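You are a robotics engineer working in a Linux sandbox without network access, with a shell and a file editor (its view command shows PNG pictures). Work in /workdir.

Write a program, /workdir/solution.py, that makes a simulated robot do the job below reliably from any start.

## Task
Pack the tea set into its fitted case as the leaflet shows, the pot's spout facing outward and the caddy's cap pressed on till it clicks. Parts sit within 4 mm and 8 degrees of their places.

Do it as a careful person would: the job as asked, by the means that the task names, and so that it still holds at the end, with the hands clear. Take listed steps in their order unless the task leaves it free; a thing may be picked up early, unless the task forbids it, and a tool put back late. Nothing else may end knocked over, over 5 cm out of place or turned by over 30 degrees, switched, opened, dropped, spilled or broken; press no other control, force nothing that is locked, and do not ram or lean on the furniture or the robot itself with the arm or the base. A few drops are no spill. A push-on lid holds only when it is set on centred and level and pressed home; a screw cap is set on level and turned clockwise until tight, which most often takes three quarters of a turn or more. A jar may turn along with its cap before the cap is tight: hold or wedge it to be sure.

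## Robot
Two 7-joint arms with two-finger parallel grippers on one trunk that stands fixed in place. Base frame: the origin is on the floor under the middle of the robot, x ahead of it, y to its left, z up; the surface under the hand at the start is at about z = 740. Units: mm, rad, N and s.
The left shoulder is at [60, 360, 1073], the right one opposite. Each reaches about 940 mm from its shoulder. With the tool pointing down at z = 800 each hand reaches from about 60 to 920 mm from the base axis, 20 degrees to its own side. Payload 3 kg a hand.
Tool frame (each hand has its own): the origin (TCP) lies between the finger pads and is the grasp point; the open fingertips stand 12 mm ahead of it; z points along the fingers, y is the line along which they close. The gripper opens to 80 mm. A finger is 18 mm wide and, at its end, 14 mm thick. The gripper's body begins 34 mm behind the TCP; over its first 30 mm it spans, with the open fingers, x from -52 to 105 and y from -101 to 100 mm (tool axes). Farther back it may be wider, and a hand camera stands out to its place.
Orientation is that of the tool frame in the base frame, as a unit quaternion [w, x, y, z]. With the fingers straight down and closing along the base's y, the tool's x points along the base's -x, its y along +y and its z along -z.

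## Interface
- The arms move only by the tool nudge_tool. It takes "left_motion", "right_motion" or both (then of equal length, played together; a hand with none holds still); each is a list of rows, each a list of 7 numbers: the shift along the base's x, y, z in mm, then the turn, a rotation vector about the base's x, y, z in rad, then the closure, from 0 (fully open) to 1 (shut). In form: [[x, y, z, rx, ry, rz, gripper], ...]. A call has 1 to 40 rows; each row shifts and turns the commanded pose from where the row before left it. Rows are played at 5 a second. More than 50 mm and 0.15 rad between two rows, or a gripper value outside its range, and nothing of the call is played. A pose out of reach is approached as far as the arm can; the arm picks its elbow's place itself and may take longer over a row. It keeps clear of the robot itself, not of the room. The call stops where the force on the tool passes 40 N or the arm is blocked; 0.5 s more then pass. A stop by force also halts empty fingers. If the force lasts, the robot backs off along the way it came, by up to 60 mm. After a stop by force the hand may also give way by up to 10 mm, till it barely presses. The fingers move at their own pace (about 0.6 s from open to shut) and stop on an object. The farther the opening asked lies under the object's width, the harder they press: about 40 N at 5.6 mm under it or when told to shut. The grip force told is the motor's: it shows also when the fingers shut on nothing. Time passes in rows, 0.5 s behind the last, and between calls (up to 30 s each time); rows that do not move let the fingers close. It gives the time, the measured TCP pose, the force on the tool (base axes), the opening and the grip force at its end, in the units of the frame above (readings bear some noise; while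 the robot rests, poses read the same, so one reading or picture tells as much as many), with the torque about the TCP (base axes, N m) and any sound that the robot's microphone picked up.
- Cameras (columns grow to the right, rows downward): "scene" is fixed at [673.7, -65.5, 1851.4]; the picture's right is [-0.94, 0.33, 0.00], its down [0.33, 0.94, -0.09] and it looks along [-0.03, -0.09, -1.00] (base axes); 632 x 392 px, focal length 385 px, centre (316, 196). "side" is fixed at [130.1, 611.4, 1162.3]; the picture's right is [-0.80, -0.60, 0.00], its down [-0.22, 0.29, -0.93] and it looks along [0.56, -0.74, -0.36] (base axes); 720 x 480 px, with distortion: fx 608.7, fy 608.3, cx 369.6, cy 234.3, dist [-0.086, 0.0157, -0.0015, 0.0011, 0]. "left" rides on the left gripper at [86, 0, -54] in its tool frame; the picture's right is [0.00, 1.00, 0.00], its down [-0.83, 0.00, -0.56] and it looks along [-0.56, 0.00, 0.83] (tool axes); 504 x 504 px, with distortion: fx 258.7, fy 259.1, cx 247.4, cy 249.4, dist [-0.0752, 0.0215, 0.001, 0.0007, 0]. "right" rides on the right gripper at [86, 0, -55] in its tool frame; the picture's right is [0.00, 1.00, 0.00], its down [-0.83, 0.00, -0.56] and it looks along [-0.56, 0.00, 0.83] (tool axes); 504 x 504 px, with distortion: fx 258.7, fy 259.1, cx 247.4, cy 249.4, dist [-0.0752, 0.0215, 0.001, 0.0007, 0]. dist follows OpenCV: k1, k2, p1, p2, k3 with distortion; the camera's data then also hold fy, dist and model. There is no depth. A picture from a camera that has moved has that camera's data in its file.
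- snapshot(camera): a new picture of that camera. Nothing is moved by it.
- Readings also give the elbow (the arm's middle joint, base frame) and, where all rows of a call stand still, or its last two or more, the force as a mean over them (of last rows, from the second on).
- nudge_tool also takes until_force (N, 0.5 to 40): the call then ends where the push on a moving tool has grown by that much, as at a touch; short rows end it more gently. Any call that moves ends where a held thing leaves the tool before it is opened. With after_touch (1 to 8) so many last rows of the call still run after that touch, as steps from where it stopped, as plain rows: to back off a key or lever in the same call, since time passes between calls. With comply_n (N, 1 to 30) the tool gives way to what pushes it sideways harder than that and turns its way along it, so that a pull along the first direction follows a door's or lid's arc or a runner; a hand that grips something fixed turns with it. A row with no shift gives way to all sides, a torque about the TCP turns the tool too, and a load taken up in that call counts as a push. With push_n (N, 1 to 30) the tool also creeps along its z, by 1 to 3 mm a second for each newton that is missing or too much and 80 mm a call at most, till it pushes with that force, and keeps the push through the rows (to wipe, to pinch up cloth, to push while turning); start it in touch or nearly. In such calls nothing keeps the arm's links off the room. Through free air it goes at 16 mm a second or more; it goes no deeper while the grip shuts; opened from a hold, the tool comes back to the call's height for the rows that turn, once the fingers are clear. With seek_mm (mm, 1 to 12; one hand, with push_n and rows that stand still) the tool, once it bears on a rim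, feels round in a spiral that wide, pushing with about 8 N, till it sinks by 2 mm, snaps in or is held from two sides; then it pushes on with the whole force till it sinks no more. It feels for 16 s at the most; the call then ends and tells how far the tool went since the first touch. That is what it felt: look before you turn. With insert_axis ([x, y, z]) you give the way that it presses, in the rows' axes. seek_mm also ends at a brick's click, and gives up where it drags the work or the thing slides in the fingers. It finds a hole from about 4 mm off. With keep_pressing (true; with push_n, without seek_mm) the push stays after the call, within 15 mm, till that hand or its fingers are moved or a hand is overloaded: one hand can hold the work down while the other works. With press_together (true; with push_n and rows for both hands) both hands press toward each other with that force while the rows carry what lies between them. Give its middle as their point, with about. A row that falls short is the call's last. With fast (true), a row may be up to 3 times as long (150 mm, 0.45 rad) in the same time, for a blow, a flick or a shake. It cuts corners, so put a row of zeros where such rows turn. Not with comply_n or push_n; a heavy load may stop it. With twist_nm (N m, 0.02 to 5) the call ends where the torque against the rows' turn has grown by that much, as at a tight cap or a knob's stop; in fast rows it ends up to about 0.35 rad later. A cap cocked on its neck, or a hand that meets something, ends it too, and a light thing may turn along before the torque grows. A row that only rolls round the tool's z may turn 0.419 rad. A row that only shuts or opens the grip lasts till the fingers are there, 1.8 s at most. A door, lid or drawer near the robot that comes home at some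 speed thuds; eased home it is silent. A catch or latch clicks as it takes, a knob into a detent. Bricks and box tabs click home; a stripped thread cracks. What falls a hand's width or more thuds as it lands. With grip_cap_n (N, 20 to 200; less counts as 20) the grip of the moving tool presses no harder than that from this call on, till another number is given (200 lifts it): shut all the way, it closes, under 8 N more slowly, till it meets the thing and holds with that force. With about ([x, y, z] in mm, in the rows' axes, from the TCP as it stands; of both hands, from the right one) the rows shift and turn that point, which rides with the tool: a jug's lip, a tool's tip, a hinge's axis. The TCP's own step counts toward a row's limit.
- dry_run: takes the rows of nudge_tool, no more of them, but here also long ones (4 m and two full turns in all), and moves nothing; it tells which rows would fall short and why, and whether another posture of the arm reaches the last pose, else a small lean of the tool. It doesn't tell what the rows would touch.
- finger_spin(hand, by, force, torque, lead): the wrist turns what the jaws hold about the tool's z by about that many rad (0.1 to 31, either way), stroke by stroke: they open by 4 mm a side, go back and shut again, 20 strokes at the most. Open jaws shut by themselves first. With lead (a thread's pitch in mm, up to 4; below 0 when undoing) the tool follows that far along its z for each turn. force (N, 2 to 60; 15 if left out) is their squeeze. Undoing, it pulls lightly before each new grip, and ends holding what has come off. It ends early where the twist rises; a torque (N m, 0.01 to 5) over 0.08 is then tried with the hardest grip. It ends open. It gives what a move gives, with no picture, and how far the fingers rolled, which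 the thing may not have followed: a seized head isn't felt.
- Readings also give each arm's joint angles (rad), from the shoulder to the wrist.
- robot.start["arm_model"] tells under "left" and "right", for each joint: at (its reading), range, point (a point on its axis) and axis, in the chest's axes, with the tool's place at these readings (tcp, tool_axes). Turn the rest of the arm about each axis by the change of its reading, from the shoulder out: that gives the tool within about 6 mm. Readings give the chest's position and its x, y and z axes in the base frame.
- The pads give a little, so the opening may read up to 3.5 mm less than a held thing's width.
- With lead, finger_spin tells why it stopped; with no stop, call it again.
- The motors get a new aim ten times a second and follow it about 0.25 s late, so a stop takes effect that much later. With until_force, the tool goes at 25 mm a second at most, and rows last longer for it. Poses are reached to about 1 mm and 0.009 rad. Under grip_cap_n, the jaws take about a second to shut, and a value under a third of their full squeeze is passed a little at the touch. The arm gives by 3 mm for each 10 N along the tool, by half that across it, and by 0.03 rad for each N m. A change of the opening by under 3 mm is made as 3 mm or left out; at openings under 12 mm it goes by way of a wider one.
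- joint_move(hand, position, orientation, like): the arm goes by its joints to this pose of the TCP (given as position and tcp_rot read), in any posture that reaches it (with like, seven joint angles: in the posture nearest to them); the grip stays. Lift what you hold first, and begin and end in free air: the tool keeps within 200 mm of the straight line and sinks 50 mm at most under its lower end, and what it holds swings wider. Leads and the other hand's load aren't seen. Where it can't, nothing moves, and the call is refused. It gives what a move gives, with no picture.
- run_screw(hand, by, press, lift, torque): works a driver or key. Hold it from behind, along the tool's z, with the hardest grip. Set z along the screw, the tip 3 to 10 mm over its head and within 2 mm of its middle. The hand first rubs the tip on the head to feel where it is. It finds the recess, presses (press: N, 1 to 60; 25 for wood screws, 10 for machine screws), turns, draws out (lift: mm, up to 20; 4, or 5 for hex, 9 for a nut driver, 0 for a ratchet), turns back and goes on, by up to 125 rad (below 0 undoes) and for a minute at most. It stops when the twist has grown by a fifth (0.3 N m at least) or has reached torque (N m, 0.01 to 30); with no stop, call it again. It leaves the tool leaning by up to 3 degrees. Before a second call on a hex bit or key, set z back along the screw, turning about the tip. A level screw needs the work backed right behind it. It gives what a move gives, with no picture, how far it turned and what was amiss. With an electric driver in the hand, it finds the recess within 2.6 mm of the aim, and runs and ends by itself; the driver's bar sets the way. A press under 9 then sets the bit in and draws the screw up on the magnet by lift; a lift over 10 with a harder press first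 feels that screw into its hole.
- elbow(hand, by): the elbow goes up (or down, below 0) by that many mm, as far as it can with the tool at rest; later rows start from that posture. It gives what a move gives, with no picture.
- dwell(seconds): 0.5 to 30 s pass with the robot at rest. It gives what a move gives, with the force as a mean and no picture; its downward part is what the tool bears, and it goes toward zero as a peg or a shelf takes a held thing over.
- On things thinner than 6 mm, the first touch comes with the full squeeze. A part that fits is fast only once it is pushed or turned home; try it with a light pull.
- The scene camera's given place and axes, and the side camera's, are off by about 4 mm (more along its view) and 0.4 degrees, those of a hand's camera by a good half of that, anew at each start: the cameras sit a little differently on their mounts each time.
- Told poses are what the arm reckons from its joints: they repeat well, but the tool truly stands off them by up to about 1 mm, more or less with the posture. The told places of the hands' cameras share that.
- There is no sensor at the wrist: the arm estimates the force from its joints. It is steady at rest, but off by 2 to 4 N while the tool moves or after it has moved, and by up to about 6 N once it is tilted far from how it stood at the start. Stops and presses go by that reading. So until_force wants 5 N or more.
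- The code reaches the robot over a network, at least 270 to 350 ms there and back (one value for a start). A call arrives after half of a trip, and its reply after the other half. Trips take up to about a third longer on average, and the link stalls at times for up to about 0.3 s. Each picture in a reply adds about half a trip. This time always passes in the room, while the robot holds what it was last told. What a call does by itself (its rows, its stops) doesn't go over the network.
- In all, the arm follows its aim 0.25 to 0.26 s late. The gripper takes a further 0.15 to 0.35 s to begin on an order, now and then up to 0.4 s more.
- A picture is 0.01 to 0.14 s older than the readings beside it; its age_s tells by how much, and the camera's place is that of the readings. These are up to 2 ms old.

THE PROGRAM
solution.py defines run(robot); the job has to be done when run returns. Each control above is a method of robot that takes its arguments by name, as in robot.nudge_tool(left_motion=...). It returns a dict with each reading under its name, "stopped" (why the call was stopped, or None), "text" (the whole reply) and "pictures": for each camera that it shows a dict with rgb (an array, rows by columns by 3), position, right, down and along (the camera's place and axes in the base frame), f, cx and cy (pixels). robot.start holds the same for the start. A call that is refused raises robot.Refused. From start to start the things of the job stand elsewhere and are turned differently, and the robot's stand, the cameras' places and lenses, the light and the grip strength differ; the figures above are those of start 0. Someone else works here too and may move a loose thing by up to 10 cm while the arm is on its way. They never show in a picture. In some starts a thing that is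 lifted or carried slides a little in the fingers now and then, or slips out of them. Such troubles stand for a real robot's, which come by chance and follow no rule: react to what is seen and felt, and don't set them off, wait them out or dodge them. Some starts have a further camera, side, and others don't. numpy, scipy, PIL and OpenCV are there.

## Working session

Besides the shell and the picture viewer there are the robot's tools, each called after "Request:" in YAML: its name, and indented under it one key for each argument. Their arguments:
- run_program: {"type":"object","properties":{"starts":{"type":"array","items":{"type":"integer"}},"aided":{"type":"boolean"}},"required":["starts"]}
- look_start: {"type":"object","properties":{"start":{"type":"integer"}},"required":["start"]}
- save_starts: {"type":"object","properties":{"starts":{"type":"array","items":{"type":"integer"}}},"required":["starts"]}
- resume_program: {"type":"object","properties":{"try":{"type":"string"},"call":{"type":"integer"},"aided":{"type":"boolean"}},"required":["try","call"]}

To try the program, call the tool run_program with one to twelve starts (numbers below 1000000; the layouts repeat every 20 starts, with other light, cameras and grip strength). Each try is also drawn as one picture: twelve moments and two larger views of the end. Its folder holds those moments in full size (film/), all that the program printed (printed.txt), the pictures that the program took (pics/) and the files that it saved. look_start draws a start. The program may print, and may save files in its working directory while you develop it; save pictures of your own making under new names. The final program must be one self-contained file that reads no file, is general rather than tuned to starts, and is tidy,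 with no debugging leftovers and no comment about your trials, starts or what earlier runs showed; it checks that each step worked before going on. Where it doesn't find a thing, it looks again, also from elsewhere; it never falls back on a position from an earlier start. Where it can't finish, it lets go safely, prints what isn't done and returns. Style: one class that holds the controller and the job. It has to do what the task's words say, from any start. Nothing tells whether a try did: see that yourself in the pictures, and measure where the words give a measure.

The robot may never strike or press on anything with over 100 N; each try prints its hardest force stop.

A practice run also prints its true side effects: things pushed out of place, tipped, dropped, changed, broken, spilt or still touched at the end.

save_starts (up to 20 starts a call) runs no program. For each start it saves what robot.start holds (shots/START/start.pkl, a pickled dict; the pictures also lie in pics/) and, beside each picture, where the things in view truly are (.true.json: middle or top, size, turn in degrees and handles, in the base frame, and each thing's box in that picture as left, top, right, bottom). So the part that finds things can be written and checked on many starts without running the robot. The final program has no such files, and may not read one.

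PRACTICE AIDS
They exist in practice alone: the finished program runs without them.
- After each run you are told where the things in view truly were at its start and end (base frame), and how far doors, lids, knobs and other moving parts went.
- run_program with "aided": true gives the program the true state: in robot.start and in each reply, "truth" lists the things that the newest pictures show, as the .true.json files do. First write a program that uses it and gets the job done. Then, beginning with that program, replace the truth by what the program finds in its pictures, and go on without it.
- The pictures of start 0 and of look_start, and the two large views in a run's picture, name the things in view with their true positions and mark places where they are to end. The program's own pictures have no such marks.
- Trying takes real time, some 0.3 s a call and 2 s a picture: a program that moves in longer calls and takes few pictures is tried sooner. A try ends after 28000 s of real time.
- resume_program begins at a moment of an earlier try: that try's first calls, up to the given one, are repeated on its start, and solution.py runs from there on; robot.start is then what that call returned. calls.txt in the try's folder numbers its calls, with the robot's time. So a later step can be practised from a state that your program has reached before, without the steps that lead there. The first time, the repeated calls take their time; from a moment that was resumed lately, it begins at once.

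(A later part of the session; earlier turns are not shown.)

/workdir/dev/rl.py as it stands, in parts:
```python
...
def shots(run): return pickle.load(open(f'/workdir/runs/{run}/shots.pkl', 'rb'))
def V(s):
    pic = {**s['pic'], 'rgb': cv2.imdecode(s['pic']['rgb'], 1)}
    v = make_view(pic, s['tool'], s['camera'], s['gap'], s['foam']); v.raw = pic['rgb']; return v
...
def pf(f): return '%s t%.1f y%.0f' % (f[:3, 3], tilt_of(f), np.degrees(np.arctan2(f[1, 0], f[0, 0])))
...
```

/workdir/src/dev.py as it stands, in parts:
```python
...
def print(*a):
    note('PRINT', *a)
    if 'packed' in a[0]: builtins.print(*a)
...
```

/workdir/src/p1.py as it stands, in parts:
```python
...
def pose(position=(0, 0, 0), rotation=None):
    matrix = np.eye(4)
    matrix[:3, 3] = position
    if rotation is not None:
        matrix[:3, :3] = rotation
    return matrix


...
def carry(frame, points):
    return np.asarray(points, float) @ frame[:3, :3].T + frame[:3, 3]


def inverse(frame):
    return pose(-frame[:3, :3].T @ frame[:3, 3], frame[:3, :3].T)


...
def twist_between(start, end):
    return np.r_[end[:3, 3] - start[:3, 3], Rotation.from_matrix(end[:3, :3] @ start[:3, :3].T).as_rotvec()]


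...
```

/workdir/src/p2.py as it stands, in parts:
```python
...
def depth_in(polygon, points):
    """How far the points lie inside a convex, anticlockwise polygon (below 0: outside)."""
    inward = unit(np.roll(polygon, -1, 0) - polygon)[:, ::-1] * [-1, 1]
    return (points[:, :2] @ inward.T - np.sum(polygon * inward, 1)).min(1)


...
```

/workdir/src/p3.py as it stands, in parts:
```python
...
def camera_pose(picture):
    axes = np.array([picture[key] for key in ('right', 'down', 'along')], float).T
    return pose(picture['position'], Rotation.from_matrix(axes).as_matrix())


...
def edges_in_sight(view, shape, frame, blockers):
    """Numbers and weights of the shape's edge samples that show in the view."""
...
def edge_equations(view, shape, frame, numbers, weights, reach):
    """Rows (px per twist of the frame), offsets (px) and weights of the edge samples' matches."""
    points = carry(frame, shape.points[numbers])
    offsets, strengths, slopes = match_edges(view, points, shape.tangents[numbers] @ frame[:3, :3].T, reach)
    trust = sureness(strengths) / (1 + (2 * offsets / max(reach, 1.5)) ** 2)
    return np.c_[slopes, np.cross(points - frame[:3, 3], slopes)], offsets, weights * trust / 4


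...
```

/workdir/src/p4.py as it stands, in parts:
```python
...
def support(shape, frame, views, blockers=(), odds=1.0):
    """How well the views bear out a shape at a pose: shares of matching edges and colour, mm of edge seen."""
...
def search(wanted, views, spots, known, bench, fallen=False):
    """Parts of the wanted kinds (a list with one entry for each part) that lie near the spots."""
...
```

View /workdir/view/a.jpg

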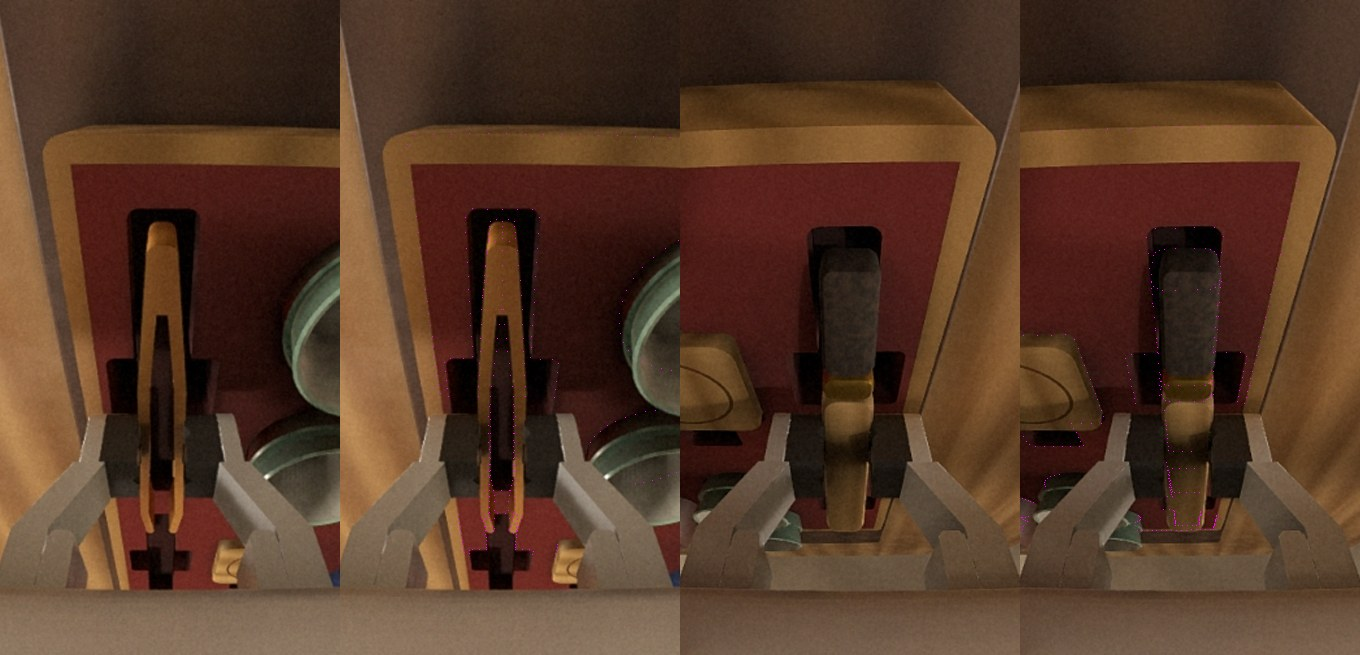

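```bash
cd /workdir && cat > /tmp/t.py <<'EOF'
import re, glob, collections
R = collections.defaultdict(list)
for f in glob.glob('/workdir/runs/01[36]_start*/log.txt'):
    for l in open(f):
        m = re.search(r'inplace #(\d+) (\d+) (\w+) (\w+) e([\d.]+) c([\d.]+) s([\d.]+)', l)
        if m: R[int(m[2])].append((float(m[5]), float(m[7]), f.split('/')[-2].replace('_start', '.')[1:], m[3][0] + m[4][0]))
for k in sorted(R):
    u = []
    for x in sorted(R[k]):
        if sum(y[2:] == x[2:] for y in u) < 1: u.append(x)
    print(k, ' '.join('%.2f/%.2f(%s %s)' % x for x in u[:6]))
EOF
python3 /tmp/t.py; grep -B3 -E "not where it was|does not go into|has shifted|no way to" runs/016_start{2,4,7,8,10}/log.txt | grep -vE "case #|^--" | cut -c10-175
```

```text
0 0.80/0.77(13.3 TT) 0.80/0.77(13.9 TT) 0.81/0.77(16.8 TT) 0.82/0.78(16.10 TT) 0.84/0.80(16.1 TT) 0.84/0.80(16.2 TT)
1 0.65/0.62(16.4 TT) 0.80/0.73(16.10 TT) 0.80/0.75(16.8 TT) 0.82/0.80(13.3 TT) 0.83/0.74(16.2 TT) 0.83/0.81(16.1 TT)
2 0.72/0.69(13.6 TT) 0.76/0.65(16.17 TT) 0.77/0.68(13.9 TT) 0.77/0.70(16.8 TT) 0.77/0.76(16.7 TT) 0.78/0.68(16.2 TT)
3 0.31/0.08(13.9 FT) 0.31/0.23(16.2 FT) 0.34/0.26(16.14 FT) 0.36/0.19(16.10 TT) 0.43/0.33(16.14 TT) 0.44/0.37(16.2 TT)
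4 0.77/0.73(13.9 TT) 0.81/0.76(16.17 TT) 0.85/0.80(16.14 TT) 0.86/0.81(16.2 TT) 0.86/0.81(16.7 TT) 0.86/0.81(16.8 TT)
5 0.51/0.49(16.4 TT) 0.53/0.51(16.14 TT) 0.54/0.53(16.17 TT) 0.55/0.53(16.8 TT) 0.56/0.43(13.9 TT) 0.58/0.56(16.7 TT)
6 0.69/0.64(13.3 TT) 0.69/0.64(16.17 TT) 0.71/0.65(16.1 TT) 0.71/0.66(16.2 TT) 0.72/0.66(13.5 TT) 0.72/0.67(16.10 TT)
7 0.74/0.70(16.17 TT) 0.75/0.54(16.14 TT) 0.75/0.57(13.6 TT) 0.75/0.71(13.3 TT) 0.75/0.71(13.5 TT) 0.75/0.71(16.8 TT)
8 0.73/0.69(13.3 TT) 0.75/0.71(13.5 TT) 0.75/0.71(13.6 TT) 0.75/0.71(16.14 TT) 0.75/0.71(16.8 TT) 0.76/0.72(16.17 TT)
9 0.68/0.67(16.4 TT) 0.69/0.61(16.8 TT) 0.71/0.69(16.17 TT) 0.71/0.70(13.5 TT) 0.72/0.69(16.7 TT) 0.72/0.70(13.3 TT)
10 0.62/0.61(16.4 TT) 0.68/0.65(13.6 TT) 0.69/0.66(13.3 TT) 0.71/0.68(16.1 TT) 0.71/0.70(16.8 TT) 0.72/0.68(16.7 TT)
11 0.76/0.71(16.8 TT) 0.77/0.72(16.14 TT) 0.78/0.73(13.3 TT) 0.82/0.72(16.1 TT) 0.82/0.77(13.9 TT) 0.82/0.77(16.10 TT)
12 0.20/0.19(16.10 FF) 0.83/0.79(13.3 TT) 0.83/0.79(16.10 TT) 0.83/0.79(16.17 TT) 0.84/0.61(16.2 TT) 0.86/0.82(16.7 TT)
13 0.89/0.84(16.4 TT) 0.89/0.84(16.7 TT) 0.90/0.85(16.2 TT) 0.91/0.86(16.17 TT) 0.92/0.88(16.1 TT) 0.93/0.88(13.3 TT)
14 0.69/0.68(16.4 TT) 0.81/0.79(16.10 TT) 0.81/0.80(13.3 TT) 0.82/0.80(16.7 TT) 0.84/0.82(16.17 TT) 0.85/0.84(13.5 TT)
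15 0.51/0.46(16.1 TT) 0.53/0.46(16.4 TT) 0.61/0.61(16.1 TF) 0.62/0.59(13.5 TT) 0.76/0.75(16.17 TT) 0.77/0.76(16.2 TT)
16 0.44/0.42(16.4 TT) 0.53/0.51(16.4 TF) 0.74/0.73(16.7 TF) 0.75/0.71(16.10 TT) 0.75/0.73(16.2 TT) 0.76/0.65(13.5 TT)
start2/log.txt- 362.1   study #63 True [ 585.  -375.1  750.3] t0.0 y2 s0.86 e0.89 | truth d[-0.  -0.1  1.3] t0 y-90.0
start2/log.txt- 362.1 plan 3 sieve right direct c2.2 lean 0 0 tilt 0 0 w54 open 70 head 47 45 call 190
start2/log.txt- 370.6   study #64 False [ 585.  -375.1  750.3] t0.0 y2 s0.04 e0.07 | truth d[-50.  -28.1   1.3] t0 y-91.0
start2/log.txt: 370.6 PRINT Setback: the sieve is not where it was.
start4/log.txt- 136.3 plan 0 caddy right direct c3.0 lean 18 0 tilt 18 0 w44 open 60 head 93 90 call 73
start4/log.txt- 145.0   study #31 True [ 715.  -526.6  744.9] t18.8 y0 s0.42 e0.52 | truth d[-1.2  1.7 -1.7] t18 y-72.0
start4/log.txt- 151.5   study #32 True [ 715.9 -530.7  747.1] t18.5 y-10 s0.73 e0.85 | truth d[-0.  -2.3  0.6] t18 y-72.0
start4/log.txt: 151.5 PRINT Setback: the caddy has shifted between the fingers.
start4/log.txt- 164.2   study #34 True [ 715.2 -542.4  741.9] t0.0 y-18 s0.38 e0.46 | truth d[-0.8 -4.4 -3.1] t18 y-72.0
start4/log.txt- 164.2 plan 0 caddy right direct c1.7 lean 0 0 tilt 0 0 w44 open 60 head 42 45 call 86
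start4/log.txt- 174.2   study #35 False [ 715.2 -542.4  741.9] t0.0 y-18 s0.26 e0.29 | truth d[-0.8 -4.4 -3.1] t18 y-72.0
start4/log.txt: 174.2 PRINT Setback: the caddy is not where it was.
start7/log.txt-1058.0   study #149 True [ 514.9 -379.9  747.4] t0.0 y-90 s0.62 e0.86 | truth d[-0.1  0.1 -1.1] t0 y-90.0
start7/log.txt-1058.0 plan 15 tongs right direct c6.6 lean 0 0 tilt 0 0 w14 open 30 head 90 90 call 552
start7/log.txt-1065.8   study #150 False [ 514.9 -379.9  747.4] t0.0 y-90 s0.03 e0.11 | truth d[-78.1  14.1  -1.1] t0 y-90.0
start7/log.txt:1065.8 PRINT Setback: the tongs is not where it was.
start7/log.txt-1223.6 plan 16 brush right direct c7.5 lean 6 0 tilt 6 0 w14 open 30 head 90 90 call 649
start7/log.txt-1231.1   study #177 True [ 497.  -118.2  779.5] t6.2 y-90 s0.78 e0.83 | truth d[-0.8 -1.  -1.1] t7 y-90.0
start7/log.txt-1236.7   study #178 True [ 497.5 -117.6  783.9] t0.0 y-90 s0.61 e0.70 | truth d[-0.5  0.4  3.4] t7 y-90.0
start7/log.txt:1236.7 PRINT Setback: the brush has shifted between the fingers.
start7/log.txt-1236.7 -- attempt at call 655
start7/log.txt-1243.3 plan 16 brush left direct c6.4 lean 0 0 tilt 0 0 w14 open 30 head -90 -90 call 657
start7/log.txt-1255.5   study #180 True [ 497.4 -120.1  774.4] t3.3 y-90 s0.71 e0.75 | truth d[-0.3  1.2 -0.1] t0 y-90.0
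start7/log.txt:1255.5 PRINT Setback: the left hand has no way to move the brush.
start8/log.txt- 361.8   load #77 [ 0.  0. -0. -0. -0. -0.] e0.85 gap 58.8 err [  0.1   0.5 -32.1  -0.4  -0.5   0. ]
start8/log.txt- 364.1    stop 217 left stopped in row 6 (left hand): the force on the tool changed by as much as was asked; the commanded pose now lies on the row's l
start8/log.txt: 367.7 PRINT Setback: the pot does not go into its place.
start8/log.txt- 493.6   study #98 True [ 634.8 -375.6  751.5] t0.0 y-2 s0.82 e0.85 | truth d[-0.2 -0.6  2.5] t0 y-90.0
start8/log.txt- 493.6 plan 3 sieve right direct c2.4 lean 0 0 tilt 0 0 w54 open 70 head 58 60 call 295
start8/log.txt- 501.4   study #99 False [ 634.8 -375.6  751.5] t0.0 y-2 s0.07 e0.10 | truth d[-64.2  11.4   2.5] t0 y-90.0
start8/log.txt: 501.4 PRINT Setback: the sieve is not where it was.
start8/log.txt-1176.5   study #189 True [ 562.7 -451.   743.2] t0.0 y91 s0.38 e0.46 | truth d[ 1.7  0.  -2.3] t6 y93.0
start8/log.txt-1176.5 plan 15 tongs right direct c7.5 lean 0 0 tilt 0 0 w14 open 30 head -89 90 call 664
start8/log.txt-1185.7   study #190 False [ 562.7 -451.   743.2] t0.0 y91 s0.26 e0.39 | truth d[ 1.7  0.  -2.3] t6 y93.0
start8/log.txt:1185.7 PRINT Setback: the tongs is not where it was.
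start10/log.txt-1245.7 plan 14 saucer left RELAY [359.9 172.9 765.3] c22.2 lean 30 62 tilt 168 76 w50 open 66 head -94 -135 call 667
start10/log.txt-1257.0   study #174 True [517.9 223.2 761.9] t170.1 y-89 s0.60 e0.67 | truth d[-0.  -1.1  4.9] t0 y-90.0
start10/log.txt-1262.2   study #175 True [518.4 221.  749.8] t0.0 y88 s0.64 e0.72 | truth d[ 0.4 -4.   0.8] t0 y-90.0
start10/log.txt:1262.2 PRINT Setback: the saucer has shifted between the fingers.
```

```bash
cd /workdir && awk '/plan 2 pot/{f=1} /PACKED 3/{exit} f' runs/016_start8/log.txt | grep -v "case #" | sed 's/stopped in row\(.*\)(.*got/row\1/' | cut -c1-150 | head -60; awk '$1>1055 && $1<1300' runs/016_start10/log.txt | grep -E "refound|near|PRINT|plan|study" | cut -c1-170
```

```text
 247.3 plan 2 pot left direct c3.5 lean 0 0 tilt 0 0 w59 open 75 head 70 -90 call 131
 256.5   study #47 True [749.5 252.  751. ] t0.0 y-110 s0.74 e0.77 | truth d[-0.5 -1.   2. ] t0 y69.0
 256.5 plan 2 pot left direct c3.5 lean 0 0 tilt 0 0 w59 open 75 head 70 -90 call 137
 264.1   study #48 True [749.4 251.9 750.9] t0.1 y-111 s0.77 e0.79 | truth d[-0.6 -1.1  1.9] t0 y69.0
 269.7   study #49 True [749.4 251.9 751. ] t0.1 y-111 s0.81 e0.84 | truth d[-0.5 -1.1  2. ] t0 y69.0
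 271.7   gap 58.5
 281.7   load #50 [ 0.3 -0.4 -0.1  0.   0.4  0. ] e0.83 gap 58.8 err [ -0.7   1.1 -42.5  -0.7   0.1  -0.1]
 284.5   load #51 [ 0.2 -0.1 -0.   0.   0.1  0.1] e0.85 gap 58.8 err [ -0.4   0.9 -32.5  -0.3  -0.4  -0.1]
 286.5   load #52 [ 0.  -0.  -0.   0.1  0.   0. ] e0.86 gap 58.8 err [ -0.4   0.7 -32.5   0.5   0.1   0.2]
 288.5   load #53 [-0. -0. -0.  0. -0.  0.] e0.86 gap 58.8 err [ -0.7   0.5 -33.1  -0.   -0.    0.2]
 290.6   load #54 [-0.  -0.   0.   0.   0.1 -0.1] e0.85 gap 58.8 err [ -0.5   0.9 -31.8  -0.1  -0.   -0.4]
 294.3    stop 159 left row 6  [675.6, 73.6, 833.3] [0.8, 0.8, 0.8] gap 58.8 []
 298.0   load #55 [-0.2 -0.   0.   0.  -0.3  0.1] e0.85 gap 58.8 err [ -0.6   0.6 -33.1   0.2  -0.1  -0.2]
 300.0   load #56 [-0.1 -0.  -0.   0.  -0.1 -0. ] e0.86 gap 58.8 err [ -0.4   1.2 -31.8   0.3  -0.1   0.2]
 302.1   load #57 [-0. -0. -0.  0. -0.  0.] e0.86 gap 58.8 err [ -0.4   0.6 -31.8   0.3  -0.1  -0.3]
 304.2   load #58 [-0. -0.  0.  0.  0.  0.] e0.87 gap 58.8 err [ -1.5  -0.  -32.5  -0.2  -0.2   0.2]
 306.4   load #59 [ 0. -0. -0.  0.  0.  0.] e0.86 gap 58.8 err [ -0.5   0.6 -32.9   0.1  -0.2  -0.1]
 308.8    stop 171 left row 5  [674.7, 74.6, 832.2] [-1.3, 1.5, 0.2] gap 58.8 []
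 312.4   load #60 [-0.1 -0.  -0.   0.  -0.2  0.1] e0.86 gap 58.8 err [ -0.7   2.  -32.7   0.3  -0.2  -0. ]
 314.4   load #61 [-0.  -0.  -0.   0.  -0.1  0. ] e0.86 gap 58.8 err [ -0.9   0.3 -32.3  -0.1  -0.2   0.5]
 316.4   load #62 [-0. -0.  0.  0. -0.  0.] e0.86 gap 58.8 err [ -0.7   1.1 -32.5   0.3   0.3  -0. ]
 318.6   load #63 [-0.  0.  0. -0. -0. -0.] e0.86 gap 58.8 err [ -0.7   0.2 -31.9  -0.2  -0.3  -0. ]
 320.6   load #64 [-0. -0.  0.  0. -0. -0.] e0.85 gap 58.8 err [ -0.5   1.5 -32.7  -0.2   0.2  -0. ]
 324.4    stop 184 left row 5  [676.5, 73.9, 833.7] [-0.8, 1.5, 0.5] gap 58.8 []
 327.8   load #65 [ 0. -0. -0.  0.  0. -0.] e0.86 gap 58.8 err [ -1.8   0.9 -32.3   0.    0.1  -0.1]
 329.8   load #66 [-0.  0. -0. -0. -0.  0.] e0.86 gap 58.8 err [ -0.4   1.1 -32.4   0.1   0.1  -0.1]
 331.8   load #67 [ 0. -0.  0. -0.  0.  0.] e0.86 gap 58.8 err [ -0.5   1.1 -32.5   0.1   0.1  -0.1]
 333.9   load #68 [ 0.   0.  -0.  -0.   0.  -0.1] e0.86 gap 58.8 err [ -1.    1.  -32.2   0.1  -0.4  -0.2]
 335.9   load #69 [-0. -0.  0. -0. -0.  0.] e0.86 gap 58.8 err [ -0.4   0.2 -32.6   0.    0.   -0.1]
 338.4    stop 196 left row 6  [674.6, 74.1, 832.1] [-0.2, 1.7, 0.5] gap 58.8 []
 342.1   load #70 [-0.3  0.   0.   0.  -0.3  0. ] e0.85 gap 58.8 err [  0.8   1.  -33.    0.5   0.1  -0. ]
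 344.2   load #71 [-0.1 -0.   0.   0.  -0.1  0.1] e0.85 gap 58.8 err [ -0.8   0.7 -31.9   0.1   0.1   0.1]
 346.3   load #72 [ 0. -0. -0.  0. -0. -0.] e0.85 gap 58.8 err [ -0.7   0.7 -31.9   0.1   0.1   0. ]
 348.3   load #73 [-0.  0. -0. -0. -0. -0.] e0.85 gap 58.8 err [  0.2   0.9 -32.6   0.1  -0.5  -0. ]
 350.4   load #74 [-0. -0. -0.  0. -0.  0.] e0.85 gap 58.8 err [ -0.8   1.4 -32.2   0.1   0.    0. ]
 354.1    stop 209 left row 6  [675.9, 75.1, 832.1] [-0.6, 0.3, 0.2] gap 58.8 []
 357.7   load #75 [-0.  0.  0. -0.  0.  0.] e0.85 gap 58.8 err [ -0.8   0.4 -32.5   0.1   0.    0.1]
 359.8   load #76 [-0. -0.  0. -0.  0. -0.] e0.85 gap 58.8 err [ -0.8   0.5 -32.5   0.1   0.    0. ]
 361.8   load #77 [ 0.  0. -0. -0. -0. -0.] e0.85 gap 58.8 err [  0.1   0.5 -32.1  -0.4  -0.5   0. ]
 364.1    stop 217 left row 6  [675.4, 73.7, 833.0] [-0.7, -0.6, 1.8] gap 58.8 []
 367.7 PRINT Setback: the pot does not go into its place.
 367.7 -- attempt at call 218
 376.2   load #78 [-0.5  0.   0.3  0.  -0.2 -0.1] e0.80 gap 58.8 err [261.6  21.3  -6.1   0.5  -0.5   0.3]
 381.7   release [-263.4  -20.9  -19.7    0.1    0.3   -0.3] [1.2, -0.6, 1.7] call 225
 386.7 plan 2 pot left direct c1.8 lean 0 0 tilt 0 0 w59 open 75 head -90 -90 call 229
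 397.1   study #80 True [411.8  51.7 741.6] t0.0 y90 s0.66 e0.77 | truth d[-0.2 -0.3  1.6] t0 y-90.0
 397.1 plan 2 pot left direct c1.8 lean 0 0 tilt 0 0 w59 open 75 head -90 -90 call 235
 404.6   study #81 True [411.8  51.8 741.7] t0.1 y90 s0.58 e0.76 | truth d[-0.2 -0.2  1.7] t0 y-90.0
 410.2   study #82 True [411.7  52.3 742. ] t0.6 y90 s0.54 e0.82 | truth d[-0.2  0.1  2. ] t0 y-90.0
 412.8   gap 58.8
 419.9   load #83 [ 0.3 -0.3 -0.3 -0.  -0.   0.2] e0.85 gap 58.8 err [ -0.5   0.6 -41.7  -0.5  -0.3   0.3]
 422.6   load #84 [ 0.1 -0.1 -0.1  0.   0.   0. ] e0.87 gap 58.8 err [ -0.4   0.8 -32.6  -0.    0.2  -0.2]
 424.6   load #85 [ 0. -0. -0.  0. -0.  0.] e0.87 gap 58.8 err [ -0.7   0.1 -32.5   0.3  -0.1   0.2]
 426.8    stop 252 left row 5  [676.1, 73.5, 833.7] [-0.1, -0.1, 1.9] gap 58.8 []
 430.4   load #86 [-0.1 -0.  -0.   0.  -0.1 -0. ] e0.87 gap 58.8 err [ -0.6   1.5 -32.2  -0.1   0.3  -0.3]
 432.4   load #87 [ 0.  0. -0.  0. -0. -0.] e0.87 gap 58.8 err [ -0.6   0.6 -32.3   0.4  -0.2   0.2]
 434.5   load #88 [-0. -0.  0.  0.  0.  0.] e0.87 gap 58.8 err [ -0.7   1.3 -33.   -0.1  -0.2   0.2]
 436.6   load #89 [-0. -0.  0.  0.  0. -0.] e0.87 gap 58.8 err [ -0.5   0.6 -32.1  -0.2   0.3  -0.3]
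 438.7   load #90 [ 0.  0. -0.  0. -0. -0.] e0.87 gap 58.8 err [ -0.7   1.  -32.8   0.4  -0.2   0.2]
 442.4    stop 265 left row 5  [675.8, 73.5, 833.4] [-0.1, 1.4, 2.4] gap 58.8 []
1062.2 PRINT Setback: the saucer slipped out of the fingers.
1092.8   near [554.2 -18.8 827.3] #155 []
1092.8 refound [('saucer', '[549.5   0.1 786.4] t0.0 y-1', 0.82, '| truth d[ 0.5  0.1 -0.6] t0 y89.0')] []
1092.8 plan 12 saucer right direct c4.7 lean 0 0 tilt 0 0 w50 open 66 head -1 -0 call 588
1097.0   study #156 True [549.9   0.3 786.2] t0.0 y-1 s0.84 e0.87 | truth d[ 0.9  0.3 -0.7] t0 y89.0
1097.0 plan 12 saucer right direct c4.8 lean 0 0 tilt 0 0 w50 open 66 head -1 -0 call 591
1104.3   study #157 True [549.9   0.2 785.8] t0.0 y-1 s0.85 e0.89 | truth d[ 0.9  0.2 -1.1] t0 y89.0
1109.6   study #158 True [549.9   0.2 785.9] t0.0 y-1 s0.82 e0.87 | truth d[ 0.9  0.2 -1. ] t0 y89.0
1146.1 plan 13 saucer left RELAY [362.9 211.5 739.7] c4.0 lean 0 0 tilt 0 0 w65 open 80 head -51 -45 call 614
1153.6   study #162 True [495.6 253.5 748.9] t0.0 y-6 s0.77 e0.83 | truth d[ 0.6 -1.5 -0.1] t0 y-96.0
1153.6 plan 13 saucer left RELAY [362.9 211.5 739.7] c4.0 lean 0 0 tilt 0 0 w65 open 80 head -51 -45 call 618
1162.6   study #163 True [495.7 253.5 749.4] t0.0 y-6 s0.81 e0.92 | truth d[ 0.7 -1.5  0.4] t0 y-96.0
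1167.9   study #164 True [496.1 253.1 749.2] t0.0 y-6 s0.70 e0.90 | truth d[ 1.1 -1.9  0.2] t0 y-96.0
1189.1 plan 13 saucer left direct c3.8 lean 0 0 tilt 0 0 w50 open 66 head -0 0 call 636
1193.0   study #166 True [362.7 211.9 739.7] t0.0 y-0 s0.88 e0.91 | truth d[ 0.7 -1.1 -0.2] t0 y-90.0
1193.0 plan 13 saucer left direct c3.8 lean 0 0 tilt 0 0 w50 open 66 head -0 0 call 639
1200.0   study #167 True [362.7 211.8 740.1] t0.0 y-0 s0.84 e0.87 | truth d[ 0.7 -1.2  0.1] t0 y-90.0
1205.1   study #168 True [363.3 212.1 740. ] t0.0 y0 s0.79 e0.83 | truth d[ 1.3 -0.9  0. ] t0 y-90.0
1231.2 plan 14 saucer left RELAY [360.4 172.4 766.3] c22.0 lean 30 62 tilt 168 78 w51 open 67 head -97 -135 call 661
1245.7   study #173 True [518.  223.1 760.8] t167.6 y-89 s0.45 e0.54 | truth d[ 0.3 -1.   3.8] t0 y-90.0
1245.7 plan 14 saucer left RELAY [359.9 172.9 765.3] c22.2 lean 30 62 tilt 168 76 w50 open 66 head -94 -135 call 667
1257.0   study #174 True [517.9 223.2 761.9] t170.1 y-89 s0.60 e0.67 | truth d[-0.  -1.1  4.9] t0 y-90.0
1262.2   study #175 True [518.4 221.  749.8] t0.0 y88 s0.64 e0.72 | truth d[ 0.4 -4.   0.8] t0 y-90.0
1262.2 PRINT Setback: the saucer has shifted between the fingers.
1262.2 plan 14 saucer left direct c4.2 lean 0 0 tilt 0 0 w50 open 66 head -92 0 call 674
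1266.7   study #176 True [518.3 223.3 749. ] t0.0 y90 s0.89 e0.94 | truth d[ 0.3 -1.7  0.1] t0 y-90.0
1266.7 plan 14 saucer left direct c4.2 lean 0 0 tilt 0 0 w50 open 66 head -90 0 call 677
1273.5   study #177 True [518.2 223.5 749.5] t0.0 y90 s0.88 e0.92 | truth d[ 0.2 -1.5  0.5] t0 y-90.0
1278.6   study #178 True [518.4 223.4 749.5] t0.0 y90 s0.60 e0.87 | truth d[ 0.4 -1.6  0.5] t0 y-90.0
```

```bash
cd /workdir && cat > /tmp/t.py <<'EOF'
exec(open('/workdir/dev/rl.py').read())
import glob
S = shots('016_start8')
for i in list(range(50, 78, 3)) + list(range(84, 96)):
    s = S[i]; T = [t for t in s['truth'] if t['name'].endswith('clay pot')][0]
    if s['load']: print(i, s['t'], 'tool', s['tool'][:3, 3], 'est', carry(s['tool'] @ s['load'][1], SHAPES['pot'].middle * Z), 'true', T['centre'], T['yaw'], T['tilt'], 'pocket', carry(s['bench']['case'], (52, 75, 0)))
for d in sorted(glob.glob('runs/016_*')):
    S = shots(d[5:]); s = S[35]; errs = {}
    for x in S[25:]: errs.setdefault(x['hand'], twist_between(pose(), inverse(camera_pose(x['pic'])) @ x['camera']) * [1, 1, 1, 57, 57, 57])
    print(d, pf(s['bench']['case']), errs)
EOF
python3 /tmp/t.py; awk '$1>440 && $1<490' runs/016_start8/log.txt | grep -E "stop|release|inplace" | sed 's/stopped in row\(.*\)(.*got/row\1/' | cut -c1-150
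```

```text
50 281.7 tool [675.8  73.9 850.4] est [675.9  74.  829.7] true [675.0, 74.0, 828.0] -90.0 0 pocket [674.7  75.  789.3]
53 288.5 tool [675.9  73.3 841.1] est [675.5  73.4 820.5] true [676.0, 73.0, 818.0] -90.0 1 pocket [674.7  73.9 789.5]
56 300.0 tool [675.8  73.  839.9] est [675.4  72.9 819.4] true [676.0, 73.0, 817.0] -90.0 1 pocket [675.   74.2 789.5]
59 306.4 tool [675.7  73.3 840.9] est [675.2  73.3 820.3] true [675.0, 73.0, 818.0] -90.0 1 pocket [674.8  73.9 789.5]
62 316.4 tool [676.1  72.7 840.5] est [675.9  72.7 819.9] true [676.0, 72.0, 818.0] -90.0 1 pocket [675.1  73.9 789.4]
65 327.8 tool [677.1  72.8 840.2] est [676.7  72.9 819.6] true [677.0, 73.0, 817.0] -90.0 1 pocket [674.9  73.8 789.3]
68 333.9 tool [676.2  72.7 840.1] est [675.7  72.7 819.6] true [676.0, 73.0, 817.0] -90.0 1 pocket [674.9  73.7 789.4]
71 344.2 tool [676.   73.  839.9] est [675.6  73.1 819.4] true [676.0, 73.0, 817.0] -90.0 1 pocket [674.8  73.8 789.4]
74 350.4 tool [676.1  72.1 840.2] est [675.8  72.2 819.6] true [676.0, 72.0, 817.0] -90.0 1 pocket [675.   73.6 789.5]
77 361.8 tool [675.2  73.3 840.1] est [674.7  73.5 819.5] true [675.0, 73.0, 817.0] -90.0 0 pocket [675.1  74.  789.5]
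84 422.6 tool [675.9  72.5 841.1] est [675.6  73.  820. ] true [676.0, 73.0, 818.0] -90.0 1 pocket [675.   73.8 789.5]
85 424.6 tool [676.1  73.2 841. ] est [675.6  73.7 819.9] true [676.0, 73.0, 817.0] -90.0 1 pocket [674.9  73.9 789.4]
86 430.4 tool [676.2  71.8 840.8] est [676.   72.5 819.7] true [676.0, 72.0, 817.0] -90.0 1 pocket [675.3  73.9 789.5]
87 432.4 tool [676.   72.6 840.8] est [675.6  73.1 819.8] true [676.0, 73.0, 818.0] -90.0 1 pocket [675.   73.8 789.4]
88 434.5 tool [676.1  71.9 841.4] est [675.6  72.6 820.3] true [676.0, 73.0, 818.0] -90.0 0 pocket [675.   73.9 789.3]
89 436.6 tool [675.9  72.4 840.6] est [675.6  73.1 819.5] true [676.0, 73.0, 817.0] -90.0 1 pocket [675.   73.6 789.4]
90 438.7 tool [676.1  72.5 841.2] est [675.6  72.9 820.1] true [676.0, 73.0, 818.0] -90.0 1 pocket [675.   74.  789.4]
91 446.0 tool [675.8  73.  840.3] est [675.3  73.5 819.2] true [676.0, 73.0, 817.0] -90.0 1 pocket [675.   73.9 789.4]
92 451.8 tool [676.8  72.1 840.5] est [676.5  72.7 819.4] true [677.0, 72.0, 817.0] -90.0 1 pocket [674.9  73.9 789.4]
93 453.8 tool [676.8  73.2 841.3] est [676.4  73.7 820.2] true [676.0, 73.0, 818.0] -90.0 1 pocket [675.2  74.  789.2]
94 455.9 tool [675.7  72.4 840.8] est [675.3  73.  819.8] true [675.0, 73.0, 817.0] -90.0 1 pocket [675.2  73.8 789.3]
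runs/016_start1 [572.9  49.7 787.5] t0.0 y0 {'left': array([ 0.3,  1.7,  1.3, -0. ,  0. , -0. ]), 'right': array([ 1.2, -0.4,  0.1, -0.2,  0.1,  0. ])}
runs/016_start10 [573.3  49.8 786.5] t0.0 y-0 {'left': array([ 3.2, -0.4, -0.3, -0.1, -0. , -0.1]), 'right': array([ 1.7,  1.2, -2.5, -0.1,  0. , -0.1])}
runs/016_start14 [573.3 -99.1 787.1] t0.0 y-0 {'left': array([ 2.1, -0.1,  4.4, -0.2, -0. , -0.1]), 'right': array([-0.1, -0.1, -0.7,  0.1,  0.2,  0.1])}
runs/016_start17 [573.3  -0.  786.2] t0.0 y0 {'left': array([-0. ,  0.2,  0.7,  0. ,  0.1, -0.1]), 'right': array([-2.1, -0.9, -1.8, -0.1,  0.1,  0. ])}
runs/016_start2 [573.    0.1 788. ] t0.0 y0 {'left': array([ 0.5, -0. ,  1.9,  0.1, -0.1, -0. ]), 'right': array([ 0.6,  1.2,  0.7,  0.1, -0.1,  0.1])}
runs/016_start4 [ 622.3 -100.   788.2] t0.0 y-0 {'left': array([ 0.6, -3.4, -3.1, -0.1,  0. , -0.1]), 'right': array([-0. ,  0.2, -1.4, -0.2,  0. , -0. ])}
runs/016_start7 [573.1 -49.8 784.4] t0.0 y-0 {'left': array([ 0.2, -1.6,  4.4, -0.1, -0.1,  0. ]), 'right': array([-0.1,  0.6, -1.2, -0.2, -0. , -0.1])}
runs/016_start8 [622.9  -0.3 789.4] t0.0 y0 {'left': array([-1.1, -0.4, -2.4, -0.2, -0. ,  0. ]), 'right': array([ 0.9, -1.9, -0. ,  0. ,  0.1,  0. ])}
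 442.4    stop 265 left row 5  [675.8, 73.5, 833.4] [-0.1, 1.4, 2.4] gap 58.8 []
 448.2    stop 269 left row 5  [676.0, 73.0, 833.9] [-0.4, 1.4, 1.3] gap 58.8 []
 462.5   release [-0.4  0.1 -0.5 -0.5 -0.   0.1] [0.3, -0.1, 1.5] call 277
 480.9   inplace #95 2 True True e0.77 c0.66 s0.70 mm1183 [ 51.8  73.8 -28.4] t0.3 y90
```

```bash
cd /workdir && cat > /tmp/t.py <<'EOF'
exec(open('/workdir/dev/rl.py').read())
import glob
np.set_printoptions(precision=2, suppress=True, linewidth=200)
owner = np.full(len(CASE.points), -1)
for k, p in enumerate(POCKETS): owner[np.abs(depth_in(p, CASE.points)) < 0.2] = k
acc = {k: [] for k in range(len(POCKETS))}
for d in sorted(glob.glob('runs/016_*')):
    S = shots(d[5:])
    for s in S[:30]:
        if s['bench'] is None and s is S[0]: continue
        v = V(s); case = S[35]['bench']['case']
        if np.linalg.norm(v.camera[:2, 3] - case[:2, 3]) > 170 or v.camera[2, 3] > 1030 or s['packed']: continue
        case = fit(CASE, case, [v], (5, 5, 5, 1, 1, 2), (4, 3, 2, 1.5, 1, 1))
        if support(CASE, case, [v]).edges < 0.7: continue
        n, w = edges_in_sight(v, CASE, case, ())
        rows, off, trust = edge_equations(v, CASE, case, n, w, 2.5)
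        nrm = np.cross(CASE.tangents[n], Z); nw = nrm @ case[:3, :3].T
        mm = off / np.sum(rows[:, :3] * nw, 1)
        for k in acc:
            m = owner[n] == k
            acc[k].append(np.c_[nrm[m, :2], mm[m], trust[m]])
for k, a in acc.items():
    a = np.vstack(a); W = np.sqrt(a[:, 3])
    if len(POCKETS[k]) > 4:
        A = np.c_[a[:, :2], np.ones(len(a))]; print(k, POCKETS[k].mean(0), 'dx dy dr', np.linalg.lstsq(A * W[:, None], a[:, 2] * W, rcond=None)[0])
    else:
        print(k, POCKETS[k].mean(0), 'out +x -x +y -y', np.array([np.average(a[m, 2], weights=a[m, 3]) if m.any() else np.nan for m in (a[:, 0] > .9, a[:, 0] < -.9, a[:, 1] > .9, a[:, 1] < -.9)]))
EOF
python3 /tmp/t.py
```

```text
0 [52. 75.] dx dy dr [ 0.03 -0.04 -0.1 ]
1 [52. 76.] out +x -x +y -y [-0.73 -0.03 -1.7   0.16]
2 [ 52. -28.] dx dy dr [-0.16 -0.01 -0.27]
3 [  52. -100.] dx dy dr [-0.17  0.04 -0.31]
4 [-19.2 102. ] dx dy dr [-0.02 -0.06 -0.23]
5 [-19.2  36. ] dx dy dr [-0.01 -0.04 -0.24]
6 [-19.2 -68. ] out +x -x +y -y [-0.34 -0.21 -0.06 -0.13]
7 [-19.2 -68. ] out +x -x +y -y [-0.35 -0.18 -0.24 -0.28]
8 [-76.2  68. ] out +x -x +y -y [-0.34 -0.28 -0.24 -0.11]
9 [-76.2  68. ] out +x -x +y -y [-0.39 -0.21 -0.2  -0.05]
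10 [-76.2 -70. ] out +x -x +y -y [-0.29 -0.27 -0.14 -0.29]
11 [-76.2 -70. ] out +x -x +y -y [-0.41 -0.23 -0.23 -0.28]
```

```bash
cd /workdir && sed -n 148,158p runs/016_start8/calls.txt; cat > solution.py <<'EOF'
def run(robot):
    def go(tag, d, n=2, **k):
        r = robot.nudge_tool(left_motion=[[*d, 0, 0, 0, 1]] + [[0] * 6 + [1]] * n, **k); print(tag, d, r['left_position'], r['left_wrist_force'], r['stopped'] or '')
    print(robot.start['left_position'])
    go('up', (0, 0, 10))
    for k in range(3): go('zero', (0, 0, 0))
    for k in range(4): go('plain', (0, 0.8, 0))
    for k in range(4): go('plain', (0, -0.8, 0))
    for k in range(4): go('force', (0, 0.8, 0), until_force=7)
    for k in range(4): go('force', (0, -0.8, 0), until_force=7)
    for k in range(3): go('zero force', (0, 0, 0), until_force=7)
    for k in range(3): go('force', (0, 0, -3), until_force=7)
    for k in range(3): go('force', (0, 0, 3), until_force=7)
    for k in range(3): go('plain', (0, 0, -3))
    for k in range(3): go('plain', (0, 0, 3))
    for k in range(2): print(robot.dwell(seconds=1)['left_position'])
EOF
```

```text
148 282.0 s snapshot
149 284.5 s nudge_tool
150 284.8 s snapshot
151 286.5 s nudge_tool
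152 286.8 s snapshot
153 288.5 s nudge_tool
154 288.9 s snapshot
155 290.6 s nudge_tool
156 290.9 s snapshot
157 292.7 s nudge_tool
158 294.3 s nudge_tool
```

Request:
resume_program:
  try: "016_start8"
  call: 156

```text
start 8: the program ran to its end; ended at 346 s after 37 calls; force stops 0; side effects: ts pot is still touched; picture: runs/023_start8/film.png
truly, at the start (base frame, mm): small clay pot middle [750.0, 253.0, 775.0], turned 69.0 degrees; steel infuser middle [734.0, 387.0, 768.0], turned 124.0 degrees; clay pot lid middle [628.0, 200.0, 761.0], turned -90.0 degrees; pale green serving jug middle [715.0, -205.0, 778.0], turned -90.0 degrees; bamboo sieve middle [635.0, -375.0, 760.0], turned -90.0 degrees; blue tea caddy middle [740.0, -391.0, 779.0], turned -69.0 degrees; pale green tasting cup middle [625.0, 290.0, 767.0], turned -90.0 degrees; pale green tasting cup middle [635.0, 375.0, 767.0], turned -90.0 degrees; pale green tasting cup middle [630.0, -205.0, 767.0], turned -90.0 degrees; pale green tasting cup middle [635.0, -290.0, 767.0], turned -90.0 degrees; square bamboo saucer middle [545.0, 205.0, 753.0], turned -96.0 degrees; square bamboo saucer middle [540.0, 290.0, 753.0], turned -92.0 degrees; square bamboo saucer middle [511.0, 391.0, 753.0], turned -104.0 degrees; square bamboo saucer middle [545.0, -205.0, 753.0], turned -84.0 degrees; bamboo tongs middle [561.0, -451.0, 753.0], turned 94.0 degrees; bamboo pot brush middle [522.0, -330.0, 756.0], turned -90.0 degrees
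truly, at the end (base frame, mm): small clay pot middle [676.0, 73.0, 827.0], turned -90.0 degrees; steel infuser middle [734.0, 387.0, 768.0], turned 124.0 degrees; clay pot lid middle [628.0, 200.0, 761.0], turned -90.0 degrees; pale green serving jug middle [675.0, -27.0, 788.0], turned -90.0 degrees; bamboo sieve middle [635.0, -375.0, 760.0], turned -90.0 degrees; blue tea caddy middle [675.0, -100.0, 789.0], turned -62.0 degrees; pale green tasting cup middle [625.0, 290.0, 767.0], turned -90.0 degrees; pale green tasting cup middle [635.0, 375.0, 767.0], turned -90.0 degrees; pale green tasting cup middle [630.0, -205.0, 767.0], turned -90.0 degrees; pale green tasting cup middle [635.0, -290.0, 767.0], turned -90.0 degrees; square bamboo saucer middle [545.0, 205.0, 753.0], turned -96.0 degrees; square bamboo saucer middle [540.0, 290.0, 753.0], turned -92.0 degrees; square bamboo saucer middle [511.0, 391.0, 753.0], turned -104.0 degrees; square bamboo saucer middle [545.0, -205.0, 753.0], turned -84.0 degrees; bamboo tongs middle [561.0, -451.0, 753.0], turned 94.0 degrees; bamboo pot brush middle [522.0, -330.0, 756.0], turned -90.0 degrees
[675.3, 73.9, 839.6]
up (0, 0, 10) [675.4, 74.2, 849.3] [-0.5, 0.3, 0.8] 
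zero (0, 0, 0) [675.3, 74.1, 849.3] [-0.5, 0.1, 1.0] 
zero (0, 0, 0) [675.3, 74.2, 849.3] [-0.5, 0.2, 0.7] 
zero (0, 0, 0) [675.3, 74.1, 849.3] [-0.5, 0.1, 0.8] 
plain (0, 0.8, 0) [675.3, 74.1, 849.3] [-0.6, -0.1, 0.9] 
plain (0, 0.8, 0) [675.4, 75.2, 849.7] [-0.3, -0.4, 0.0] 
plain (0, 0.8, 0) [675.3, 76.2, 849.2] [-0.8, -0.4, 0.8] 
plain (0, 0.8, 0) [675.5, 77.0, 849.7] [-0.4, 0.4, 1.0] 
plain (0, -0.8, 0) [675.3, 76.3, 849.2] [-0.2, 0.9, 0.1] 
plain (0, -0.8, 0) [675.5, 75.3, 848.8] [-0.4, 0.5, 0.2] 
plain (0, -0.8, 0) [675.3, 74.1, 849.5] [-0.5, 0.5, 0.3] 
plain (0, -0.8, 0) [675.3, 74.1, 849.5] [-0.2, 0.6, 0.2] 
force (0, 0.8, 0) [675.3, 74.1, 849.5] [-0.2, 0.5, 0.4] 
force (0, 0.8, 0) [675.6, 75.2, 849.2] [-1.1, -0.7, -0.1] 
force (0, 0.8, 0) [675.6, 76.1, 848.9] [-0.7, -0.5, 0.2] 
force (0, 0.8, 0) [675.2, 77.6, 849.7] [-1.3, 0.9, 0.3] 
force (0, -0.8, 0) [675.2, 76.5, 849.0] [-0.7, 0.0, 0.6] 
force (0, -0.8, 0) [675.4, 75.2, 849.8] [-0.3, 0.0, 0.8] 
force (0, -0.8, 0) [675.5, 74.3, 849.2] [-0.2, 0.1, -0.5] 
force (0, -0.8, 0) [675.5, 74.3, 849.2] [-0.4, 0.1, -0.3] 
zero force (0, 0, 0) [675.5, 74.3, 849.2] [-0.7, 0.0, -0.3] 
zero force (0, 0, 0) [675.5, 74.3, 849.2] [-0.6, 0.2, -0.4] 
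zero force (0, 0, 0) [675.5, 74.3, 849.2] [-0.6, 0.1, -0.5] 
force (0, 0, -3) [675.5, 74.0, 846.3] [0.1, 0.7, 0.2] 
force (0, 0, -3) [675.7, 73.8, 843.5] [-1.1, -0.2, 0.7] 
force (0, 0, -3) [675.5, 73.7, 840.1] [0.1, -0.7, 1.2] 
force (0, 0, 3) [675.7, 73.8, 843.7] [-0.8, 0.9, -0.1] 
force (0, 0, 3) [675.7, 74.0, 846.3] [0.0, 0.3, -0.4] 
force (0, 0, 3) [675.7, 73.9, 849.4] [0.9, -0.1, -1.3] 
plain (0, 0, -3) [675.7, 74.1, 846.4] [0.5, 0.4, 0.4] 
plain (0, 0, -3) [675.5, 74.0, 843.2] [0.5, 0.1, 0.8] 
plain (0, 0, -3) [675.7, 73.8, 840.3] [-0.4, 0.2, 0.2] 
plain (0, 0, 3) [675.6, 73.7, 843.1] [-0.6, 0.2, 0.3] 
plain (0, 0, 3) [675.5, 73.8, 846.5] [0.0, 0.0, 0.0] 
plain (0, 0, 3) [675.8, 73.9, 849.1] [1.0, 0.7, 0.4] 
[675.8, 73.9, 849.1]
[675.8, 73.9, 849.1]
```

```bash
cd /workdir && cat src/p1.py > solution.py; cat >> solution.py <<'EOF'
np.set_printoptions(precision=2, suppress=True, linewidth=200)
def run(robot):
    def show(r):
        s = robot.snapshot(camera='left'); p = s['pictures']['left']
        w, x, y, z = r['left_tcp_rot']; T = pose(r['left_position'], Rotation.from_quat([x, y, z, w]).as_matrix())
        axes = np.array([p[key] for key in ('right', 'down', 'along')], float).T
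        M = inverse(T) @ pose(p['position'], Rotation.from_matrix(axes).as_matrix())
        print(r['left_position'], r['left_tcp_rot'], p['position'], p['along'], M[:3, 3], np.degrees(Rotation.from_matrix(M[:3, :3]).as_rotvec()), s.get('left_position'))
    show(robot.start)
    show(robot.nudge_tool(left_motion=[[0, 0, 30, 0, 0, 0, 1]] * 4 + [[0] * 6 + [1]] * 2))
    for k in range(4): show(robot.nudge_tool(left_motion=[[-5, 5, 0, 0, 0, 0.13, 1]] * 6 + [[0] * 6 + [1]] * 2))
EOF
python3 - <<'EOF'
exec(open('/workdir/dev/rl.py').read())
np.set_printoptions(precision=2)
s = shots('016_start8')[54]
M = inverse(s['tool']) @ camera_pose(s['pic']); print(s['tool'][:3, 3], M[:3, 3], np.degrees(Rotation.from_matrix(M[:3, :3]).as_rotvec()))
EOF
```

```text
[675.84  73.16 839.85] [ 85.8  -0.6 -56.1] [-26.78 -26.71  86.99]
```

Request:
resume_program:
  try: "016_start8"
  call: 156

```text
start 8: the program ran to its end; ended at 306 s after 11 calls; force stops 0; side effects: ts pot is still touched; picture: runs/024_start8/film.png
truly, at the start (base frame, mm): small clay pot middle [750.0, 253.0, 775.0], turned 69.0 degrees; steel infuser middle [734.0, 387.0, 768.0], turned 124.0 degrees; clay pot lid middle [628.0, 200.0, 761.0], turned -90.0 degrees; pale green serving jug middle [715.0, -205.0, 778.0], turned -90.0 degrees; bamboo sieve middle [635.0, -375.0, 760.0], turned -90.0 degrees; blue tea caddy middle [740.0, -391.0, 779.0], turned -69.0 degrees; pale green tasting cup middle [625.0, 290.0, 767.0], turned -90.0 degrees; pale green tasting cup middle [635.0, 375.0, 767.0], turned -90.0 degrees; pale green tasting cup middle [630.0, -205.0, 767.0], turned -90.0 degrees; pale green tasting cup middle [635.0, -290.0, 767.0], turned -90.0 degrees;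 square bamboo saucer middle [545.0, 205.0, 753.0], turned -96.0 degrees; square bamboo saucer middle [540.0, 290.0, 753.0], turned -92.0 degrees; square bamboo saucer middle [511.0, 391.0, 753.0], turned -104.0 degrees; square bamboo saucer middle [545.0, -205.0, 753.0], turned -84.0 degrees; bamboo tongs middle [561.0, -451.0, 753.0], turned 94.0 degrees; bamboo pot brush middle [522.0, -330.0, 756.0], turned -90.0 degrees
truly, at the end (base frame, mm): small clay pot middle [556.0, 195.0, 937.0], turned 89.0 degrees; steel infuser middle [734.0, 387.0, 768.0], turned 124.0 degrees; clay pot lid middle [628.0, 200.0, 761.0], turned -90.0 degrees; pale green serving jug middle [675.0, -27.0, 788.0], turned -90.0 degrees; bamboo sieve middle [635.0, -375.0, 760.0], turned -90.0 degrees; blue tea caddy middle [675.0, -100.0, 789.0], turned -62.0 degrees; pale green tasting cup middle [625.0, 290.0, 767.0], turned -90.0 degrees; pale green tasting cup middle [635.0, 375.0, 767.0], turned -90.0 degrees; pale green tasting cup middle [630.0, -205.0, 767.0], turned -90.0 degrees; pale green tasting cup middle [635.0, -290.0, 767.0], turned -90.0 degrees; square bamboo saucer middle [545.0, 205.0, 753.0], turned -96.0 degrees; square bamboo saucer middle [540.0, 290.0, 753.0], turned -92.0 degrees; square bamboo saucer middle [545.0, -205.0, 753.0], turned -84.0 degrees; bamboo tongs middle [561.0, -451.0, 753.0], turned 94.0 degrees; bamboo pot brush middle [522.0, -330.0, 756.0], turned -90.0 degrees; blue caddy cap middle [738.0, -314.0, 756.0], turned -4.0 degrees
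[675.2, 74.0, 839.4] [0.004, 0.705, 0.71, -0.002] [674.5 159.3 894.9] [ 0.01 -0.57 -0.82] [ 84.83   0.06 -56.22] [-26.86 -26.77  87.02] None
[675.2, 73.9, 959.6] [0.004, 0.705, 0.71, -0.002] [ 674.6  159.5 1015.2] [ 0.01 -0.57 -0.82] [ 85.13   0.16 -56.32] [-26.84 -26.79  87.01] None
[645.8, 104.2, 959.5] [0.007, 0.384, 0.923, -0.002] [ 584.7  164.8 1014.8] [ 0.41 -0.4  -0.82] [ 85.24  -0.53 -56.54] [-26.76 -26.66  86.95] None
[615.7, 133.8, 959.4] [0.008, 0.001, 1.0, -0.001] [ 529.   133.4 1014.4] [ 0.57 -0.   -0.82] [ 85.81  -0.68 -56.38] [-26.77 -26.76  87.04] None
[585.4, 163.4, 959.4] [0.006, -0.376, 0.927, 0.003] [ 523.6  102.4 1014.6] [ 0.41  0.4  -0.82] [ 86.09  -0.66 -56.36] [-26.86 -26.75  86.95] None
[555.7, 193.4, 959.4] [0.004, -0.7, 0.714, 0.005] [ 554.7  106.4 1014.5] [ 0.    0.57 -0.82] [ 86.3   -0.64 -56.2 ] [-26.96 -26.6   86.58] None
```

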